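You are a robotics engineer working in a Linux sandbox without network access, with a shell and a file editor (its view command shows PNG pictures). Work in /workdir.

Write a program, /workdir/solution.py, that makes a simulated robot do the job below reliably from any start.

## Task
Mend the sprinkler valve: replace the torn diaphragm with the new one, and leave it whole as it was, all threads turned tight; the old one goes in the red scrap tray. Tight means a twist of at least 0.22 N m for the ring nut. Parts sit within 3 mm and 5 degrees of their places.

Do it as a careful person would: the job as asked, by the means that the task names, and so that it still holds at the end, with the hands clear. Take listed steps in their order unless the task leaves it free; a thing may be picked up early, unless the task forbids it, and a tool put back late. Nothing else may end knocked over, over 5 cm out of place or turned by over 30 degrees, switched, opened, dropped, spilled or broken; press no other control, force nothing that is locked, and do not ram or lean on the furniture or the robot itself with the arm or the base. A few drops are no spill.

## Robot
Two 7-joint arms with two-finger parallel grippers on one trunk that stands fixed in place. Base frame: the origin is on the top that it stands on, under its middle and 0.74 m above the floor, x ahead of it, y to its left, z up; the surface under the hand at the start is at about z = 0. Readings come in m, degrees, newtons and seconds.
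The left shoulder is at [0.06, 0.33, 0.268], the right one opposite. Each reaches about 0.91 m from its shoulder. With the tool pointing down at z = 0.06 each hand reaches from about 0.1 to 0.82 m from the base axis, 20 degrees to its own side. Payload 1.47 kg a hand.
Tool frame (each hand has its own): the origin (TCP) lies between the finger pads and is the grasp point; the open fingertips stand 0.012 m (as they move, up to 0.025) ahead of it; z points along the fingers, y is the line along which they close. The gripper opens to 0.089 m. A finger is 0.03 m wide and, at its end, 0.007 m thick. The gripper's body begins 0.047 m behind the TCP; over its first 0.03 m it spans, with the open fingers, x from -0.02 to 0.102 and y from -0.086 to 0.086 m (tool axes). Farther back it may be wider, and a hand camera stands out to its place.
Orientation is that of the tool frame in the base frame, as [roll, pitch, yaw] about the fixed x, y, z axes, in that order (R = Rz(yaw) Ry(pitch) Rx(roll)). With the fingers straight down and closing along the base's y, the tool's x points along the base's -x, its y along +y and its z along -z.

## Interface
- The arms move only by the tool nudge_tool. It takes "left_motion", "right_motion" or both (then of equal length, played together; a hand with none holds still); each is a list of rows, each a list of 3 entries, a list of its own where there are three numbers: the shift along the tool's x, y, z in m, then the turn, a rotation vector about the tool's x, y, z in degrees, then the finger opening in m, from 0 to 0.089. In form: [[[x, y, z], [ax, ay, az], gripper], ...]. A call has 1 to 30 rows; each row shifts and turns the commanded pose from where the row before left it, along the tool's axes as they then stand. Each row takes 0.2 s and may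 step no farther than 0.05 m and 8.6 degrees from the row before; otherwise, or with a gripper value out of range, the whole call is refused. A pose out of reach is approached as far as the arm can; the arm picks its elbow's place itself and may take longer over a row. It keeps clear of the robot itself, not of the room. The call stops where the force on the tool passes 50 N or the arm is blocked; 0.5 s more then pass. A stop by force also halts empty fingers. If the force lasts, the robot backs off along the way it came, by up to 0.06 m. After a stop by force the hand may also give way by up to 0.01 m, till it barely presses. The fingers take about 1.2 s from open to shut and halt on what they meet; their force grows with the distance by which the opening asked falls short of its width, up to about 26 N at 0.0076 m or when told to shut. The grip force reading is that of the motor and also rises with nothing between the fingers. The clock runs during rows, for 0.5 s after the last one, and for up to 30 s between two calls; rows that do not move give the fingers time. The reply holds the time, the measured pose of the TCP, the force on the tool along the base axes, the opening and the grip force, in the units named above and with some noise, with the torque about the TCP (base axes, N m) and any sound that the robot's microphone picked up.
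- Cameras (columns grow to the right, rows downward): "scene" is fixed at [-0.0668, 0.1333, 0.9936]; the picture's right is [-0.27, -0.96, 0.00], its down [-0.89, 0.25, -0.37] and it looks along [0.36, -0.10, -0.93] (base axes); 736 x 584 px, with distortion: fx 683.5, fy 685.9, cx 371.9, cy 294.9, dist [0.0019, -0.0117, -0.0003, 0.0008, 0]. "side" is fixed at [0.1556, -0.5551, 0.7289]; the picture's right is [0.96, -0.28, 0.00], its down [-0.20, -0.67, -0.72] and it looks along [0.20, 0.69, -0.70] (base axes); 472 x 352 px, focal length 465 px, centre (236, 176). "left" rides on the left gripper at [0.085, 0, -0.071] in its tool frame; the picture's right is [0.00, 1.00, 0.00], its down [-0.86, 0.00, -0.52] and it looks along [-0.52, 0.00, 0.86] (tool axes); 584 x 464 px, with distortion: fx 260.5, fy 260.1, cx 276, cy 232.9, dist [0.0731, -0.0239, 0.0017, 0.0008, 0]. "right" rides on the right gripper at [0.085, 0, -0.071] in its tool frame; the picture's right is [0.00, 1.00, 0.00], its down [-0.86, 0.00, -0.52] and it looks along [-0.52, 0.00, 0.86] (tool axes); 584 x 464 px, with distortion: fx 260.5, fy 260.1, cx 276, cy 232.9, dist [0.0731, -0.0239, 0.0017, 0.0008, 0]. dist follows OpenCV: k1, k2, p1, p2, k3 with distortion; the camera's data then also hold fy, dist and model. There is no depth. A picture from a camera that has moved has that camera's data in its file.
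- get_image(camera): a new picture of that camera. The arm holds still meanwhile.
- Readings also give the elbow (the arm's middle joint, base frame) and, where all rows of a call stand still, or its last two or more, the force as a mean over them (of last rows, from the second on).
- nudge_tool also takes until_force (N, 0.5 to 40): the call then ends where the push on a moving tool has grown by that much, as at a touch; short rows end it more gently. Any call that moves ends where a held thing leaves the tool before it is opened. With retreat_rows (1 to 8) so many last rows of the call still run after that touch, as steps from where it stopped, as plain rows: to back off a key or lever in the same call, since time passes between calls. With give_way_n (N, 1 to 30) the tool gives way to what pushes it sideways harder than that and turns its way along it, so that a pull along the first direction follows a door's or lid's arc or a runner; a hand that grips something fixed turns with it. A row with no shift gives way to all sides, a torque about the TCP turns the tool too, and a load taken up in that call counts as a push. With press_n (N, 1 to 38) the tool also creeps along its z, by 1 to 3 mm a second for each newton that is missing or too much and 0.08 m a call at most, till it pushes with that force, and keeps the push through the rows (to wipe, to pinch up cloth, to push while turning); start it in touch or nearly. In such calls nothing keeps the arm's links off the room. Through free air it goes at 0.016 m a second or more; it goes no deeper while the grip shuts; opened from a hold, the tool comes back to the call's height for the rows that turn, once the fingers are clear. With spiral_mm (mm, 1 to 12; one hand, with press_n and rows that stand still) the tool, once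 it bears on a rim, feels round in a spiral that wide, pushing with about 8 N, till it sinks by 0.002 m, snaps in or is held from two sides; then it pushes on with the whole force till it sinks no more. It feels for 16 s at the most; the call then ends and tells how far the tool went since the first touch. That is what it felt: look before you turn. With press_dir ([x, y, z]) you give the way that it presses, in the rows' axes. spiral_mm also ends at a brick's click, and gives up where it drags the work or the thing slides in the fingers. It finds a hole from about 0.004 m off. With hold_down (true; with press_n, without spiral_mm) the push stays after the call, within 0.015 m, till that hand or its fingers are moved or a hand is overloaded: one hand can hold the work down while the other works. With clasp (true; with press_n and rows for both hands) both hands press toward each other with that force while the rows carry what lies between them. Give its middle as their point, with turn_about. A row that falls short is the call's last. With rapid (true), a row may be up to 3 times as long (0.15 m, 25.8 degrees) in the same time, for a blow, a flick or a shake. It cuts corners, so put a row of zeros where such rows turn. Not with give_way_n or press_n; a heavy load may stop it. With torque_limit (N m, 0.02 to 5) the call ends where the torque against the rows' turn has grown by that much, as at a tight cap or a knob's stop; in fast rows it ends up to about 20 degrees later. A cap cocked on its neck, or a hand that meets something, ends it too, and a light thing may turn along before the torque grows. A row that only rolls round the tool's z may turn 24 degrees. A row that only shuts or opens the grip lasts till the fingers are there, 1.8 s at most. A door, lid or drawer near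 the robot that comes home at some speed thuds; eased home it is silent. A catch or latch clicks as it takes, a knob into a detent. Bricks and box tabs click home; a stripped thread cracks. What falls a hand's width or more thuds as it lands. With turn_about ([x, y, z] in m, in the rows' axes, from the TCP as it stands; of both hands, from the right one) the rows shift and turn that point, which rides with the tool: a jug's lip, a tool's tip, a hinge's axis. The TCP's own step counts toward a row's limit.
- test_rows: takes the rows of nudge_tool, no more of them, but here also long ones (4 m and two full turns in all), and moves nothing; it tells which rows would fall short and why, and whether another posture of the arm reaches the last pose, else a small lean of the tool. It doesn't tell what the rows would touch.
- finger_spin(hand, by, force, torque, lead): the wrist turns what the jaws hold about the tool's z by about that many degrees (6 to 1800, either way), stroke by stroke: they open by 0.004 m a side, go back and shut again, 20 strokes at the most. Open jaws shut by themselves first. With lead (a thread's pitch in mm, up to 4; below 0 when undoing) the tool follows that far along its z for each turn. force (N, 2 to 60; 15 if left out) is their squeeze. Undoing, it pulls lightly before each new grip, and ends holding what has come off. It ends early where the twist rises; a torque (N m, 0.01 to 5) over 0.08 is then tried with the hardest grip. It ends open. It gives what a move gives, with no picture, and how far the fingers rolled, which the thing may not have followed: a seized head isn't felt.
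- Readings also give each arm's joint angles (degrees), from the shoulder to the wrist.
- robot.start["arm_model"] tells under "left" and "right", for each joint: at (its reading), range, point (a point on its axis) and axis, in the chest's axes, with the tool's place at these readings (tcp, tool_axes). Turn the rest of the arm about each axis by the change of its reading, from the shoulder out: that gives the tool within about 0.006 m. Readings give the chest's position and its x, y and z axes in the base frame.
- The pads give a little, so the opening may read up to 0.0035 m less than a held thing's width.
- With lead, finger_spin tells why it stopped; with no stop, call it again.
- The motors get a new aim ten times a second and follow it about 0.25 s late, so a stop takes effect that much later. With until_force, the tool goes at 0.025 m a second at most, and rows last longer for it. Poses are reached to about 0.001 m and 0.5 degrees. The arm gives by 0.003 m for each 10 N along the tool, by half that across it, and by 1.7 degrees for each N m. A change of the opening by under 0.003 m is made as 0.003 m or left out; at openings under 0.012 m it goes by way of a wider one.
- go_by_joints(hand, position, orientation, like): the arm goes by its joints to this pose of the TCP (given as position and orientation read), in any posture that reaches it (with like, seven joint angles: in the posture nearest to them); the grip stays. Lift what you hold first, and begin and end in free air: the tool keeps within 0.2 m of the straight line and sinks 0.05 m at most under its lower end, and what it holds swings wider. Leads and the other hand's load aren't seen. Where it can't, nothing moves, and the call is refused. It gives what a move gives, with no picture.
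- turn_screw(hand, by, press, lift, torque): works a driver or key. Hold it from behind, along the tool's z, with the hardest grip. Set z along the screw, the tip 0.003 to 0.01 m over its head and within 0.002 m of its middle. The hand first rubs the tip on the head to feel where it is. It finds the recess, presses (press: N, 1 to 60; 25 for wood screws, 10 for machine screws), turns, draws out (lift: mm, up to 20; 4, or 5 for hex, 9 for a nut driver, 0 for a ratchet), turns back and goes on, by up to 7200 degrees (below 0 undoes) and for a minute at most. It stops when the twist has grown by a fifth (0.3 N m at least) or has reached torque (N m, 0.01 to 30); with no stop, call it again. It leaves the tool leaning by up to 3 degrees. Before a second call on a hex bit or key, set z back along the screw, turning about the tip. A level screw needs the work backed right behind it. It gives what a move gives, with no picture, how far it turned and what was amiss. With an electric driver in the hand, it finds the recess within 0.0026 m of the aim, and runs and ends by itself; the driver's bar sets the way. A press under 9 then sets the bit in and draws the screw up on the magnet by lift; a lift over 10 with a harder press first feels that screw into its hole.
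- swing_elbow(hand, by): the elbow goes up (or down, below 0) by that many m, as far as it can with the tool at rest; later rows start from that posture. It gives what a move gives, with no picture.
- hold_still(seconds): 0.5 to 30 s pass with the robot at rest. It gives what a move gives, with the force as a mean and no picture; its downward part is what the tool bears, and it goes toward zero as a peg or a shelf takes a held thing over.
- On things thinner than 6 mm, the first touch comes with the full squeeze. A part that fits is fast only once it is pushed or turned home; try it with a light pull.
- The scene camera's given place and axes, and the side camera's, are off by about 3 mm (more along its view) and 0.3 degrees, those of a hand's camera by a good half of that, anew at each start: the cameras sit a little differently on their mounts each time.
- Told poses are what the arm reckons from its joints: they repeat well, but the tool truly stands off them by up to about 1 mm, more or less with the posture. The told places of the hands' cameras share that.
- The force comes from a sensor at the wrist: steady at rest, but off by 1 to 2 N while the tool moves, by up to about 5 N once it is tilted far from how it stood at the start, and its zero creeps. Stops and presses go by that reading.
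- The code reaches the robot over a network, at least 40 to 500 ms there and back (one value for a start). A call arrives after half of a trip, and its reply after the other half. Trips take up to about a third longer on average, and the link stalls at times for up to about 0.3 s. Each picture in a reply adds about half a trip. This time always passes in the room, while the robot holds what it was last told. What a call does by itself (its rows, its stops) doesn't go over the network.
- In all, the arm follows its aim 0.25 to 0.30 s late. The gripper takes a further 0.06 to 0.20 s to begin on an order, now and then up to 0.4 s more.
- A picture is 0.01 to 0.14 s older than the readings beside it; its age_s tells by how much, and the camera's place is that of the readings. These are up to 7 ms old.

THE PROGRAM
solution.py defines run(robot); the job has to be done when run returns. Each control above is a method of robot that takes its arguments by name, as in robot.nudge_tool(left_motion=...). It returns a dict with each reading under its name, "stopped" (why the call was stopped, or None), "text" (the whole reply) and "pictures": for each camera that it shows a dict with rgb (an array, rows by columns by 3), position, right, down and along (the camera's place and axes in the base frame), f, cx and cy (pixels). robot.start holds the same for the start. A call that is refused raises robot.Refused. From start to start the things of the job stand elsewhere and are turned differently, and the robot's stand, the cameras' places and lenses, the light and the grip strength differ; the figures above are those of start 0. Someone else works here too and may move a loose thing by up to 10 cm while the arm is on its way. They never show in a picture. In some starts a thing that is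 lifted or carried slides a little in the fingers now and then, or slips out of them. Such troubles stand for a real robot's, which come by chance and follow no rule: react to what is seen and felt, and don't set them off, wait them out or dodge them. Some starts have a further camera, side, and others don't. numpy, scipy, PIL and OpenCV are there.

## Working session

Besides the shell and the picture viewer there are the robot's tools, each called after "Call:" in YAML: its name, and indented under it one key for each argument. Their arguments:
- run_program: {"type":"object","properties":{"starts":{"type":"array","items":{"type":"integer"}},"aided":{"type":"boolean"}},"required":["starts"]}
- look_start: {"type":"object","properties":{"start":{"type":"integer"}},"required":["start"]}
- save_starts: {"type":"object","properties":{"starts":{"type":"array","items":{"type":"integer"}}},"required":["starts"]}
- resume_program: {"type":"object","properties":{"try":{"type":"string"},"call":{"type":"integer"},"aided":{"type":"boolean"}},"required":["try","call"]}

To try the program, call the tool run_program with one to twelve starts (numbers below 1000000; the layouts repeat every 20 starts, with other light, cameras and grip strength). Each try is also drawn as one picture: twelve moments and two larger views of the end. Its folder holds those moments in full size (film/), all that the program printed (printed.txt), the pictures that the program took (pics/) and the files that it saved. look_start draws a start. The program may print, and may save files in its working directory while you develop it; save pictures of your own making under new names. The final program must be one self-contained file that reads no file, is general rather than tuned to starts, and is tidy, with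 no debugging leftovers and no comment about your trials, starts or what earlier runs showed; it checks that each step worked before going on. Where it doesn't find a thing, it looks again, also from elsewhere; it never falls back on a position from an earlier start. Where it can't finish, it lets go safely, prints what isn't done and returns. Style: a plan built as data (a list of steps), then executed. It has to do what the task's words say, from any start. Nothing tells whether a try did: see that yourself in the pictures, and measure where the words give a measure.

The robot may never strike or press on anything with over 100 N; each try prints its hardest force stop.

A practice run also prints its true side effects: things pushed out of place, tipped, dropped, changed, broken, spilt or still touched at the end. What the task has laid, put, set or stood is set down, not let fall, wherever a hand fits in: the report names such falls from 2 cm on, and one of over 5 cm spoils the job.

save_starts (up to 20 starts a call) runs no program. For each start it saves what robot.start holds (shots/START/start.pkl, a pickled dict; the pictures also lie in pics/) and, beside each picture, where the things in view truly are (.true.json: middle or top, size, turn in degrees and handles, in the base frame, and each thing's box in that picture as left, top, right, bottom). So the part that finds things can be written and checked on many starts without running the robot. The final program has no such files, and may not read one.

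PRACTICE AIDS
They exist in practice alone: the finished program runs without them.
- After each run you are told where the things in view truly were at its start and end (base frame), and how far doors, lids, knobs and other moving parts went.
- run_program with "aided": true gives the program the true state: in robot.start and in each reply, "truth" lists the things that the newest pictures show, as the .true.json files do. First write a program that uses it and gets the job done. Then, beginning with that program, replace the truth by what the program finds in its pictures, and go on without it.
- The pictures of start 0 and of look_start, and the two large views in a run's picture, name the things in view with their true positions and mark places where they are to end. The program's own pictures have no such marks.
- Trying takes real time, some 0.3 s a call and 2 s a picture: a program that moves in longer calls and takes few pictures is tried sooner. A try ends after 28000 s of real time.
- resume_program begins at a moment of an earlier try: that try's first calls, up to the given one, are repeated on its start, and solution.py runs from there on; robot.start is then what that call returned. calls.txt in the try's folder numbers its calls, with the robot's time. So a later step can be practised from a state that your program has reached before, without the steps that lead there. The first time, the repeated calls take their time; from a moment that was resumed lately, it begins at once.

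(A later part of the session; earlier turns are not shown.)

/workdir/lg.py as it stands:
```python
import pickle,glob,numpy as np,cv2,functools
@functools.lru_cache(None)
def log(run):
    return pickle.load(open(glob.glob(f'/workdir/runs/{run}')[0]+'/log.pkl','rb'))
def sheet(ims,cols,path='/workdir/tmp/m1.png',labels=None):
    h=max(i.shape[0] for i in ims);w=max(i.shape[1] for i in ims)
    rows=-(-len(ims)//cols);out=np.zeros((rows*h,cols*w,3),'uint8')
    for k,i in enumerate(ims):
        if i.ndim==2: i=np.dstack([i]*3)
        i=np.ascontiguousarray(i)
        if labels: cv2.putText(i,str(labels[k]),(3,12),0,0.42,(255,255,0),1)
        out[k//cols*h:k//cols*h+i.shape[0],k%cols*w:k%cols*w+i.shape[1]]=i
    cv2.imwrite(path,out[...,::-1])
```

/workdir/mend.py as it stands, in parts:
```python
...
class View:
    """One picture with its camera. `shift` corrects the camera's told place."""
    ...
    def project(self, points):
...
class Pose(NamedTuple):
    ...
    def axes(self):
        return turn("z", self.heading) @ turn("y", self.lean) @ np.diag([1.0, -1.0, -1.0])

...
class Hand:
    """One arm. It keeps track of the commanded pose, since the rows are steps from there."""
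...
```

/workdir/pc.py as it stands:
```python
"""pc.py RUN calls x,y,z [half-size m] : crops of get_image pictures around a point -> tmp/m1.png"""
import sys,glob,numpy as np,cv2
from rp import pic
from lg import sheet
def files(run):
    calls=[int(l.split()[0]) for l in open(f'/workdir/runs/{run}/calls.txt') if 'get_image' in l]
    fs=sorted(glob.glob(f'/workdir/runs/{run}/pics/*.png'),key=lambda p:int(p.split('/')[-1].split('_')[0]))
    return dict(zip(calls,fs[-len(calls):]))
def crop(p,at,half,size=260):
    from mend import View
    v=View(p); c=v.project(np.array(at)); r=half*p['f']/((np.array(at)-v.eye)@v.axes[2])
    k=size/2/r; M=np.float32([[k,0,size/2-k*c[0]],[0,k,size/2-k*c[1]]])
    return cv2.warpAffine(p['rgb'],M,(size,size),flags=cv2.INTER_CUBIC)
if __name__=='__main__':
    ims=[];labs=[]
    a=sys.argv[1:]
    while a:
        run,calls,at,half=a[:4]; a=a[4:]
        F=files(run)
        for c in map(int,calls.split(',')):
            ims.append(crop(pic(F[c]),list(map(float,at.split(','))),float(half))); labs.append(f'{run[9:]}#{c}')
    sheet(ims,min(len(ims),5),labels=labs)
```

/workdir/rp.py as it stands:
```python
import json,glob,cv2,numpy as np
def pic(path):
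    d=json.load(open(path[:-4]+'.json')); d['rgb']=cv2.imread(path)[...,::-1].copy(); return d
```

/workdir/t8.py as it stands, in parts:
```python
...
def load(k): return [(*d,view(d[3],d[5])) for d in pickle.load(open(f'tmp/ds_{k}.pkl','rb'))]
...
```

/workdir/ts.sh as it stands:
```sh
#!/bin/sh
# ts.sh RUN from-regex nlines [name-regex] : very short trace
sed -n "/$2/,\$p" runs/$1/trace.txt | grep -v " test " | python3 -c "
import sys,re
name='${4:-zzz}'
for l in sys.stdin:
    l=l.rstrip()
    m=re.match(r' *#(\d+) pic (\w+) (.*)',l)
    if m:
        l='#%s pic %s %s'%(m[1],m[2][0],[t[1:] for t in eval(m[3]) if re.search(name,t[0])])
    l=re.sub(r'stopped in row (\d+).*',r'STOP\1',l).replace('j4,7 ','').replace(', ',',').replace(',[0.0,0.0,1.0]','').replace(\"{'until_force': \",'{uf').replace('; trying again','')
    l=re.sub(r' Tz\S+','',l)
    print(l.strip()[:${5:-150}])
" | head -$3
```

Call:
run_program:
  starts: [0,2,5,6,8,9,11,13]
  aided: true

```text
start 0: the program ran to its end; ended at 634 s after 323 calls; force stops 0; side effects: none; picture: runs/021_start0/film.png
truly, at the start (base frame, m): new diaphragm middle [0.185, -0.134, 0.014], turned 113.0 degrees; valve bonnet middle [0.33, 0.12, 0.107], turned -90.0 degrees; ring nut middle [0.33, 0.12, 0.082], turned -90.0 degrees; red scrap tray top [0.201, 0.051, 0.004], turned 56.0 degrees; leaflet middle [0.555, 0.246, 0.133], turned -80.0 degrees; red scrap tray middle [0.201, 0.051, 0.013], turned 56.0 degrees
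truly, at the end (base frame, m): new diaphragm middle [0.329, 0.121, 0.083], turned 104.0 degrees; valve bonnet middle [0.33, 0.12, 0.107], turned -93.0 degrees; ring nut middle [0.445, 0.124, 0.01], turned -32.0 degrees; torn diaphragm middle [0.201, 0.05, 0.018], turned -92.0 degrees; red scrap tray top [0.201, 0.051, 0.004], turned 56.0 degrees
DROP ('scrap', 'torn diaphragm') at [0.331, 0.1199, 0.1404]
DROP ('scrap', 'torn diaphragm') at [0.331, 0.1199, 0.1404]
scrap torn diaphragm: it slipped out of the fingers; trying again
DROP ('insert', 'new diaphragm') at [0.2484, -0.0229, 0.0837]
DROP ('insert', 'new diaphragm') at [0.2484, -0.0229, 0.0837]
insert new diaphragm: it slipped out of the fingers; trying again
insert new diaphragm: it has to be taken anew, straight and by the main hand; trying again
insert bonnet: it did not sink into its seat; trying again
DROP ('screw_on', 'ring nut') at [0.3912, 0.1203, 0.1766]
DROP ('screw_on', 'ring nut') at [0.3912, 0.1203, 0.1766]
screw on ring nut: it slipped out of the fingers; trying again
screw on ring nut: no hand can get at it; trying again
screw on ring nut: no hand can get at it; trying again
screw on ring nut: no hand can get at it; trying again
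screw on ring nut: no hand can get at it; trying again
screw on ring nut: no hand can get at it; trying again
screw on ring nut: no hand can get at it; trying again
screw on ring nut: no hand can get at it; trying again
screw on ring nut: no hand can get at it; trying again
screw on ring nut: no hand can get at it; trying again
screw on ring nut: no hand can get at it; trying again
screw on ring nut: no hand can get at it; trying again
screw on ring nut: no hand can get at it; trying again
screw on ring nut: no hand can get at it; trying again
screw on ring nut: no hand can get at it; trying again
screw on ring nut: no hand can get at it; trying again
Stopped at 'screw on ring nut': no hand can get at it.
Not done: screw on ring nut, withdraw.

start 2: the program ran to its end; ended at 368 s after 167 calls; force stops 0; side effects: none; picture: runs/021_start2/film.png
truly, at the start (base frame, m): new diaphragm middle [0.188, -0.1, 0.014], turned 41.0 degrees; valve bonnet middle [0.38, 0.12, 0.107], turned -90.0 degrees; ring nut middle [0.38, 0.12, 0.082], turned -90.0 degrees; red scrap tray top [0.325, -0.149, 0.004], turned -165.0 degrees; leaflet middle [0.624, 0.082, 0.133], turned -106.0 degrees; red scrap tray middle [0.325, -0.149, 0.013], turned -165.0 degrees
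truly, at the end (base frame, m): new diaphragm middle [0.188, -0.1, 0.014], turned 41.0 degrees; valve spring middle [0.379, 0.12, 0.087], turned -94.0 degrees; valve bonnet middle [0.443, 0.023, 0.018], turned 4.0 degrees; ring nut middle [0.208, 0.031, 0.01], turned -64.0 degrees; torn diaphragm middle [0.38, 0.12, 0.084], turned -91.0 degrees; red scrap tray top [0.325, -0.149, 0.004], turned -165.0 degrees
set aside bonnet: it slipped out of the fingers; trying again
set aside bonnet: it is not where it was; trying again
set aside bonnet: no hand can get at it; trying again
set aside bonnet: no hand can get at it; trying again
set aside bonnet: no hand can get at it; trying again
set aside bonnet: no hand can get at it; trying again
set aside bonnet: no hand can get at it; trying again
set aside bonnet: no hand can get at it; trying again
set aside bonnet: no hand can get at it; trying again
set aside bonnet: no hand can get at it; trying again
set aside bonnet: no hand can get at it; trying again
set aside bonnet: no hand can get at it; trying again
set aside bonnet: no hand can get at it; trying again
set aside bonnet: no hand can get at it; trying again
set aside bonnet: no hand can get at it; trying again
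set aside bonnet: no hand can get at it; trying again
Stopped at 'set aside bonnet': no hand can get at it.
Not done: set aside bonnet, set aside spring, scrap torn diaphragm, insert new diaphragm, insert spring, insert bonnet, screw on ring nut, withdraw.

start 5: the program ran to its end; ended at 1587 s after 719 calls; force stops 0; side effects: none; picture: runs/021_start5/film.png
truly, at the start (base frame, m): new diaphragm middle [0.184, -0.094, 0.014], turned 170.0 degrees; valve bonnet middle [0.38, 0.12, 0.107], turned -90.0 degrees; ring nut middle [0.38, 0.12, 0.082], turned -90.0 degrees; red scrap tray top [0.4, -0.074, 0.004], turned 8.0 degrees; leaflet middle [0.604, 0.171, 0.133], turned -85.0 degrees; red scrap tray middle [0.4, -0.074, 0.013], turned 8.0 degrees
truly, at the end (base frame, m): new diaphragm middle [0.38, 0.121, 0.084], turned 171.0 degrees; valve bonnet middle [0.38, 0.121, 0.107], turned 143.0 degrees; ring nut middle [0.212, 0.015, 0.01], turned -20.0 degrees; red scrap tray top [0.4, -0.074, 0.004], turned 8.0 degrees; red scrap tray middle [0.4, -0.074, 0.013], turned 8.0 degrees
DROP ('insert', 'new diaphragm') at [0.2352, -0.0374, 0.0675]
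DROP ('insert', 'new diaphragm') at [0.2351, -0.0374, 0.0674]
insert new diaphragm: it slipped out of the fingers; trying again
insert new diaphragm: it has to be taken anew, straight and by the main hand; trying again
DROP ('insert', 'spring') at [0.2936, 0.1076, 0.0703]
DROP ('insert', 'spring') at [0.2936, 0.1076, 0.0702]
insert spring: it slipped out of the fingers; trying again
insert spring: it has to be taken anew, straight and by the main hand; trying again
insert spring: it has to be taken anew, straight and by the main hand; trying again
DROP ('insert', 'bonnet') at [0.3801, 0.2449, 0.1411]
DROP ('insert', 'bonnet') at [0.3801, 0.2448, 0.141]
insert bonnet: it slipped out of the fingers; trying again
insert bonnet: it has to be taken anew, straight and by the main hand; trying again
insert bonnet: it has to be taken anew, straight and by the main hand; trying again
DROP ('screw_on', 'ring nut') at [0.2425, 0.053, 0.0976]
DROP ('screw_on', 'ring nut') at [0.2424, 0.053, 0.0975]
screw on ring nut: it slipped out of the fingers; trying again
screw on ring nut: the fingers did not get hold of it; trying again
screw on ring nut: it has to be taken anew, straight and by the main hand; trying again
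screw on ring nut: the arm did not get where it was sent; trying again
screw on ring nut: it did not sink into its seat; trying again
screw on ring nut: it did not sink into its seat; trying again
screw on ring nut: it did not sink into its seat; trying again
screw on ring nut: it did not sink into its seat; trying again
screw on ring nut: it did not sink into its seat; trying again
screw on ring nut: the nut did not run down its thread; trying again
screw on ring nut: it did not sink into its seat; trying again
screw on ring nut: it did not sink into its seat; trying again
screw on ring nut: the nut did not run down its thread; trying again
screw on ring nut: it did not sink into its seat; trying again
screw on ring nut: it did not sink into its seat; trying again
screw on ring nut: it did not sink into its seat; trying again
Stopped at 'screw on ring nut': it did not sink into its seat.
Not done: screw on ring nut, withdraw.

start 6: the program ran to its end; ended at 529 s after 277 calls; force stops 0; side effects: none; picture: runs/021_start6/film.png
truly, at the start (base frame, m): new diaphragm middle [0.167, -0.023, 0.014], turned 138.0 degrees; valve bonnet middle [0.33, 0.12, 0.107], turned -90.0 degrees; ring nut middle [0.33, 0.12, 0.082], turned -90.0 degrees; red scrap tray top [0.346, -0.134, 0.004], turned 97.0 degrees; red scrap tray middle [0.346, -0.134, 0.013], turned 97.0 degrees; leaflet middle [0.557, 0.237, 0.133], turned -94.0 degrees
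truly, at the end (base frame, m): new diaphragm middle [0.33, 0.12, 0.084], turned 137.0 degrees; valve bonnet middle [0.33, 0.12, 0.107], turned -91.0 degrees; ring nut middle [0.33, 0.12, 0.082], turned 64.0 degrees; torn diaphragm middle [0.344, -0.134, 0.018], turned -90.0 degrees; red scrap tray top [0.346, -0.134, 0.004], turned 97.0 degrees; leaflet middle [0.557, 0.237, 0.133], turned -94.0 degrees; red scrap tray middle [0.346, -0.134, 0.013], turned 97.0 degrees
DROP ('set_aside', 'spring') at [0.4765, -0.096, 0.0653]
DROP ('set_aside', 'spring') at [0.4765, -0.096, 0.0653]
set aside spring: it slipped out of the fingers; trying again
insert new diaphragm: it is not where it was; trying again
DROP ('insert', 'new diaphragm') at [0.3308, 0.1209, 0.1406]
DROP ('insert', 'new diaphragm') at [0.3308, 0.1209, 0.1405]
insert new diaphragm: it slipped out of the fingers; trying again
DROP ('insert', 'spring') at [0.4528, -0.0876, 0.0569]
DROP ('insert', 'spring') at [0.4528, -0.0876, 0.0569]
insert spring: it slipped out of the fingers; trying again
insert spring: it has to be taken anew, straight and by the main hand; trying again
screw on ring nut: it did not sink into its seat; trying again
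The valve is mended and tight, and the torn diaphragm is in the scrap tray.

start 8: the program ran to its end; ended at 581 s after 295 calls; force stops 0; side effects: none; picture: runs/021_start8/film.png
truly, at the start (base frame, m): new diaphragm middle [0.231, -0.328, 0.014], turned -93.0 degrees; valve bonnet middle [0.23, 0.07, 0.107], turned -90.0 degrees; ring nut middle [0.23, 0.07, 0.082], turned -90.0 degrees; red scrap tray top [0.258, -0.146, 0.004], turned -6.0 degrees; leaflet middle [0.485, 0.102, 0.133], turned -99.0 degrees; red scrap tray middle [0.258, -0.146, 0.013], turned -6.0 degrees
truly, at the end (base frame, m): new diaphragm middle [0.23, 0.071, 0.084], turned -25.0 degrees; valve bonnet middle [0.23, 0.07, 0.107], turned -89.0 degrees; ring nut middle [0.23, 0.07, 0.082], turned 61.0 degrees; torn diaphragm middle [0.229, -0.135, 0.014], turned 84.0 degrees; red scrap tray top [0.258, -0.146, 0.004], turned -6.0 degrees; leaflet middle [0.487, 0.102, 0.133], turned -99.0 degrees; red scrap tray middle [0.258, -0.146, 0.013], turned -6.0 degrees
DROP ('set_aside', 'spring') at [0.3755, -0.2118, 0.066]
DROP ('set_aside', 'spring') at [0.3755, -0.2118, 0.066]
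set aside spring: it slipped out of the fingers; trying again
DROP ('scrap', 'torn diaphragm') at [0.2558, -0.1132, 0.102]
DROP ('scrap', 'torn diaphragm') at [0.2558, -0.1132, 0.1019]
scrap torn diaphragm: it slipped out of the fingers; trying again
insert new diaphragm: it is not where it was; trying again
DROP ('insert', 'new diaphragm') at [0.2311, 0.0068, 0.1187]
DROP ('insert', 'new diaphragm') at [0.2311, 0.0068, 0.1187]
insert new diaphragm: it slipped out of the fingers; trying again
insert new diaphragm: the fingers did not get hold of it; trying again
insert new diaphragm: it has to be taken anew, straight and by the main hand; trying again
insert new diaphragm: it has to be taken anew, straight and by the main hand; trying again
The valve is mended and tight, and the torn diaphragm is in the scrap tray.

start 9: the program ran to its end; ended at 936 s after 619 calls; force stops 0; side effects: none; picture: runs/021_start9/film.png
truly, at the start (base frame, m): new diaphragm middle [0.171, -0.042, 0.014], turned 89.0 degrees; valve bonnet middle [0.28, 0.12, 0.107], turned -90.0 degrees; ring nut middle [0.28, 0.12, 0.082], turned -90.0 degrees; red scrap tray top [0.225, -0.16, 0.004], turned -175.0 degrees; leaflet middle [0.556, 0.007, 0.133], turned -90.0 degrees; red scrap tray middle [0.225, -0.16, 0.013], turned -175.0 degrees
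truly, at the end (base frame, m): new diaphragm middle [0.28, 0.121, 0.084], turned 69.0 degrees; valve bonnet middle [0.28, 0.121, 0.107], turned 67.0 degrees; ring nut middle [0.28, 0.12, 0.082], turned -21.0 degrees; torn diaphragm middle [0.226, -0.161, 0.018], turned -98.0 degrees; red scrap tray top [0.225, -0.16, 0.004], turned -175.0 degrees; leaflet middle [0.556, 0.007, 0.133], turned -90.0 degrees; red scrap tray middle [0.225, -0.16, 0.013], turned -175.0 degrees
DROP ('set_aside', 'ring nut') at [0.3963, 0.2948, 0.056]
DROP ('set_aside', 'ring nut') at [0.3963, 0.2948, 0.0559]
set aside ring nut: it slipped out of the fingers; trying again
DROP ('set_aside', 'bonnet') at [0.2803, 0.1207, 0.1834]
DROP ('set_aside', 'bonnet') at [0.2803, 0.1207, 0.1833]
set aside bonnet: it slipped out of the fingers; trying again
DROP ('set_aside', 'spring') at [0.2959, 0.1956, 0.1136]
DROP ('set_aside', 'spring') at [0.2958, 0.1956, 0.1135]
set aside spring: it slipped out of the fingers; trying again
DROP ('scrap', 'torn diaphragm') at [0.2797, 0.1202, 0.1397]
DROP ('scrap', 'torn diaphragm') at [0.2796, 0.1202, 0.1396]
scrap torn diaphragm: it slipped out of the fingers; trying again
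DROP ('insert', 'new diaphragm') at [0.1928, 0.1075, 0.0677]
DROP ('insert', 'new diaphragm') at [0.1928, 0.1075, 0.0676]
insert new diaphragm: it slipped out of the fingers; trying again
insert new diaphragm: it has to be taken anew, straight and by the main hand; trying again
DROP ('insert', 'spring') at [0.4888, 0.3617, 0.0651]
DROP ('insert', 'spring') at [0.4888, 0.3617, 0.065]
insert spring: it slipped out of the fingers; trying again
insert spring: it has to be taken anew, straight and by the main hand; trying again
insert spring: it has to be taken anew, straight and by the main hand; trying again
insert spring: it has to be taken anew, straight and by the main hand; trying again
DROP ('insert', 'bonnet') at [0.2786, 0.1211, 0.1819]
DROP ('insert', 'bonnet') at [0.2785, 0.1211, 0.1818]
insert bonnet: it slipped out of the fingers; trying again
insert bonnet: the fingers did not get hold of it; trying again
insert bonnet: the fingers did not get hold of it; trying again
insert bonnet: it slipped out of the fingers; trying again
insert bonnet: it slipped out of the fingers; trying again
insert bonnet: it has to be taken anew, straight and by the main hand; trying again
insert bonnet: it has to be taken anew, straight and by the main hand; trying again
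The valve is mended and tight, and the torn diaphragm is in the scrap tray.

start 11: the program ran to its end; ended at 1020 s after 4513 calls; force stops 0; side effects: none; picture: runs/021_start11/film.png
truly, at the start (base frame, m): new diaphragm middle [0.221, -0.166, 0.014], turned -31.0 degrees; valve bonnet middle [0.28, 0.07, 0.107], turned -90.0 degrees; ring nut middle [0.28, 0.07, 0.082], turned -90.0 degrees; red scrap tray top [0.34, -0.2, 0.004], turned -90.0 degrees; leaflet middle [0.544, 0.144, 0.133], turned -102.0 degrees; red scrap tray middle [0.34, -0.2, 0.013], turned -90.0 degrees
truly, at the end (base frame, m): new diaphragm middle [0.221, -0.166, 0.014], turned -31.0 degrees; valve spring middle [0.28, 0.07, 0.087], turned -90.0 degrees; valve bonnet middle [0.071, -0.014, 0.018], turned -179.0 degrees; ring nut middle [0.359, 0.296, 0.01], turned -48.0 degrees; torn diaphragm middle [0.28, 0.07, 0.084], turned -90.0 degrees; red scrap tray top [0.34, -0.2, 0.004], turned -90.0 degrees
DROP ('set_aside', 'bonnet') at [0.2189, 0.0698, 0.1471]
DROP ('set_aside', 'bonnet') at [0.2189, 0.0699, 0.147]
set aside bonnet: it slipped out of the fingers; trying again
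set aside bonnet: the arm did not get where it was sent; trying again
set aside bonnet: the arm did not get where it was sent; trying again
set aside bonnet: the fingers did not get hold of it; trying again
set aside bonnet: the arm did not get where it was sent; trying again
set aside bonnet: the fingers did not get hold of it; trying again
set aside bonnet: the arm did not get where it was sent; trying again
set aside bonnet: the fingers did not get hold of it; trying again
set aside bonnet: no hand can get at it; trying again
set aside bonnet: no hand can get at it; trying again
set aside bonnet: no hand can get at it; trying again
set aside bonnet: no hand can get at it; trying again
set aside bonnet: no hand can get at it; trying again
set aside bonnet: no hand can get at it; trying again
set aside bonnet: the arm did not get where it was sent; trying again
set aside bonnet: no hand can get at it; trying again
Stopped at 'set aside bonnet': no hand can get at it.
Not done: set aside bonnet, set aside spring, scrap torn diaphragm, insert new diaphragm, insert spring, insert bonnet, screw on ring nut, withdraw.

start 13: the program ran to its end; ended at 165 s after 79 calls; force stops 0; side effects: sv ring on the floor; picture: runs/021_start13/film.png
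truly, at the start (base frame, m): new diaphragm middle [0.212, -0.009, 0.014], turned 147.0 degrees; valve bonnet middle [0.38, 0.12, 0.107], turned -90.0 degrees; ring nut middle [0.38, 0.12, 0.082], turned -90.0 degrees; red scrap tray top [0.282, -0.142, 0.004], turned -131.0 degrees; red scrap tray middle [0.282, -0.142, 0.013], turned -131.0 degrees; leaflet middle [0.607, 0.096, 0.133], turned -106.0 degrees
truly, at the end (base frame, m): new diaphragm middle [0.212, -0.009, 0.014], turned 147.0 degrees; valve bonnet middle [0.38, 0.12, 0.107], turned -90.0 degrees; ring nut middle [0.053, 0.474, -0.73], turned -23.0 degrees; red scrap tray top [0.282, -0.142, 0.004], turned -131.0 degrees
DROP ('set_aside', 'ring nut') at [0.3791, 0.1704, 0.1799]
DROP ('set_aside', 'ring nut') at [0.3791, 0.1704, 0.1798]
set aside ring nut: it slipped out of the fingers; trying again
Stopped at 'set aside ring nut': it is nowhere to be seen.
Not done: set aside ring nut, set aside bonnet, set aside spring, scrap torn diaphragm, insert new diaphragm, insert spring, insert bonnet, screw on r
```

```bash
cd /workdir; sh ts.sh 021_start2 "^STEP ('set_aside', 'bonnet" 30 bonnet 150 2>/dev/null; for f in runs/01[6-9]_*/trace.txt runs/02*/trace.txt; do grep -B4 "slipped out" $f | grep -v DROP | grep "left the\|leaves\|no longer\|held thing" | cut -c1-190 | sed "s|^|$(echo $f | cut -d/ -f2) |"; done
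```

```text
STEP ('set_aside','bonnet') call 54 t 119.7
#56 t124 l 15r  p[0.3802,0.1195,0.1798] w0.0414 F[-0.2,0.1,-0.4] [139,93]
approach ('left',[0.3799,0.12,0.138],64,97,0.0)
#57 t126 l 12r {uf5} p[0.3795,0.1192,0.1383] w0.0414 F[0.1,0.2,0.1] [143,94]
#58 t128 l 1r  p[0.3794,0.1193,0.1389] w0.0241 F[0.2,0.2,-0.1] [143,94]
#59 t129 l 3r {uf40} p[0.3797,0.1195,0.1538] w0.0241 F[0.1,0.3,-1.1] [142,93]
#61 t130 l 18r  p[0.3801,0.1375,0.1794] w0.0000 F[0.1,0.2,-0.3] [141,90] STOP4
#62 t131 l 1r  p[0.3799,0.1377,0.1795] w0.0000 F[-0.1,0.1,-0.2] [141,91]
set aside bonnet: it slipped out of the fingers
#64 t133 l 6r  p[0.3804,0.139,0.2404] w0.0884 F[0.0,0.3,-0.1] [134,90]
approach ('left',[0.3804,0.1384,0.24],64,95,0.0)
#65 pic l [([0.399,0.108,0.114],40)]
search green [('0.37',[0.381,0.089,0.025],[0.4,-0.9,-0.2]),('0.36',[0.383,0.09,0.025],[0.4,-0.9,-0.2])]
spot ('bonnet',False,[0.3804,0.1384,0.0])
#67 t140 l 30r  p[0.3803,0.1392,0.2368] w0.0884 F[0.0,0.3,-0.4] [135,-124]
#68 t141 l 3r  p[0.3803,0.1392,0.2403] w0.0884 F[0.1,0.3,-0.2] [134,-128]
approach ('left',[0.3804,0.1384,0.24],-161,-130,0.0)
#69 pic l [([0.399,0.108,0.114],40)]
search green [('0.47',[0.411,0.128,0.025],[0.9,-0.4,-0.2]),('0.39',[0.411,0.129,0.025],[0.8,-0.5,-0.2]),('0.39',[0.446,0.107,0.0])]
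spot ('bonnet',True,[0.4108,0.1279,0.0249])
#71 t148 l 27r  p[0.4497,0.1105,0.0911] w0.0496 F[0.2,0.4,-0.4] [146,59]
approach ('left',[0.4494,0.1092,0.0312],-2,28,-20)
#72 pic l [([0.443,0.023,0.018],103)]
search green [('0.53',[0.451,-0.005,0.025],[-0.2,0.9,-0.2]),('0.52',[0.451,-0.005,0.025],[-0.2,0.9,-0.2]),('0.45',[0.409,0.009,0.025],[0.8,0.6,-0.2])]
spot ('bonnet',True,[0.4513,-0.0054,0.0249])
set aside bonnet: it is not where it was
approach None
#73 t152 l 7r  p[0.4493,0.1096,0.33] w0.0496 F[0.2,0.4,-0.5] [126,36]
#74 t155 l 13r  p[0.2794,0.5001,0.4006] w0.0496 F[-0.1,0.2,0.1] [120,48]
approach None
017_start0       #162 t284 l 8r  p[0.3691, 0.0339, 0.1846] w0.0000 F[0.5, -0.2, 0.1] Tz0.00 j4,7 [130, -103] stopped in row 6 (left hand): the held thing left the tool; the commanded p ['heard: thud']
017_start10       #118 t249 r 14r {'until_force': 4} p[0.4465, -0.197, 0.0537] w0.0000 F[-0.2, -0.2, 0.2] Tz-0.03 j4,7 [130, 41] stopped in row 4 (right hand): the held thing left the tool; the commande
017_start7       #85 t166 l 11r  p[0.3275, 0.3656, 0.1854] w0.0000 F[0.0, 0.1, -0.2] Tz-0.02 j4,7 [157, -129] stopped in row 7 (left hand): the held thing left the tool; the commanded p ['heard: thud']
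021_start2       #61 t130 l 18r  p[0.3801, 0.1375, 0.1794] w0.0000 F[0.1, 0.2, -0.3] Tz-0.02 j4,7 [141, 90] stopped in row 4 (left hand): the held thing left the tool; the commanded p 
021_start9       #374 t630 l 30r  p[0.0297, 0.1469, 0.0575] w0.0000 F[-0.3, 0.0, -0.3] Tz0.01 j4,7 [178, -81] stopped in row 11 (left hand): the held thing left the tool; the commanded  
021_start9       #388 t651 l 25r  p[0.0601, 0.0983, 0.0561] w0.0000 F[0.0, -0.4, -0.5] Tz0.01 j4,7 [170, -62] stopped in row 9 (left hand): the held thing left the tool; the commanded p 
```

```bash
cd /workdir; python3 - <<'EOF'
import cv2,numpy as np
from pc import *
from lg import sheet
ims=[]
for run,at in (('021_start2',[.443,.023,.02]),('021_start0',[.445,.124,.01]),('021_start11',[.071,-.014,.02]),('021_start5',[.212,.015,.01])):
    F=files(run); cs=[c for c in F if 'scene' not in F[c]]; ims.append(crop(pic(F[cs[-1]]),at,0.14 if run!='021_start5' else 0.05,350))
sheet(ims,4)
EOF
```

```text
(no output)
```

View /workdir/tmp/m1.png

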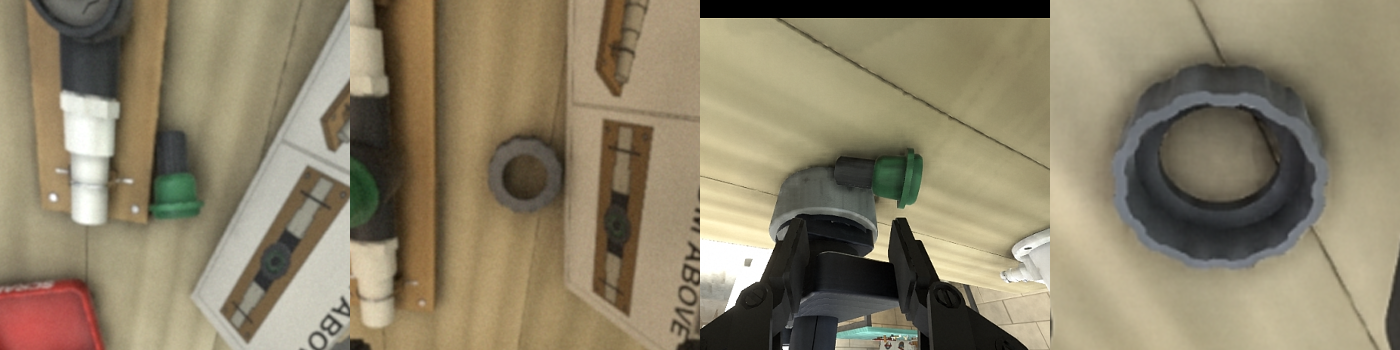

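```bash
cd /workdir; cat > t18.py <<'EOF'
import pickle,numpy as np,cv2
from mend import *
from pc import crop
from lg import sheet
ims=[]
class R: Refused=KeyError
for s in range(40):
    r=R(); r.start=d=pickle.load(open(f'shots/{s}/start.pkl','rb'))
    for cam in ('scene','side'):
        if cam not in d['pictures']: continue
        P=d['pictures'][cam]; v=View(P)
        for n in ('left','right'):
            h=Hand(r,n); c=h.place+h.axes@[0.04,0,-0.06]; u=v.project(c)
            if np.all(u>60) and np.all(u<v.size-60) and len(ims)<8 and s%2==(cam=='side'):
                Q=dict(P); im=P['rgb'].copy()
                for y in (-.086,-.045,-.025,0,.025,.045,.086):
                    for x in (-.02,.04,.102):
                        q=v.project(h.place+h.axes@[x,y,-0.06]); im[int(round(q[1]))%len(im),int(round(q[0]))%im.shape[1]]=(255,0,255)
                Q['rgb']=im; ims.append(crop(Q,c,0.12,340))
sheet(ims,4)
print(len(ims))
EOF
python3 t18.py
```

```text
8
```

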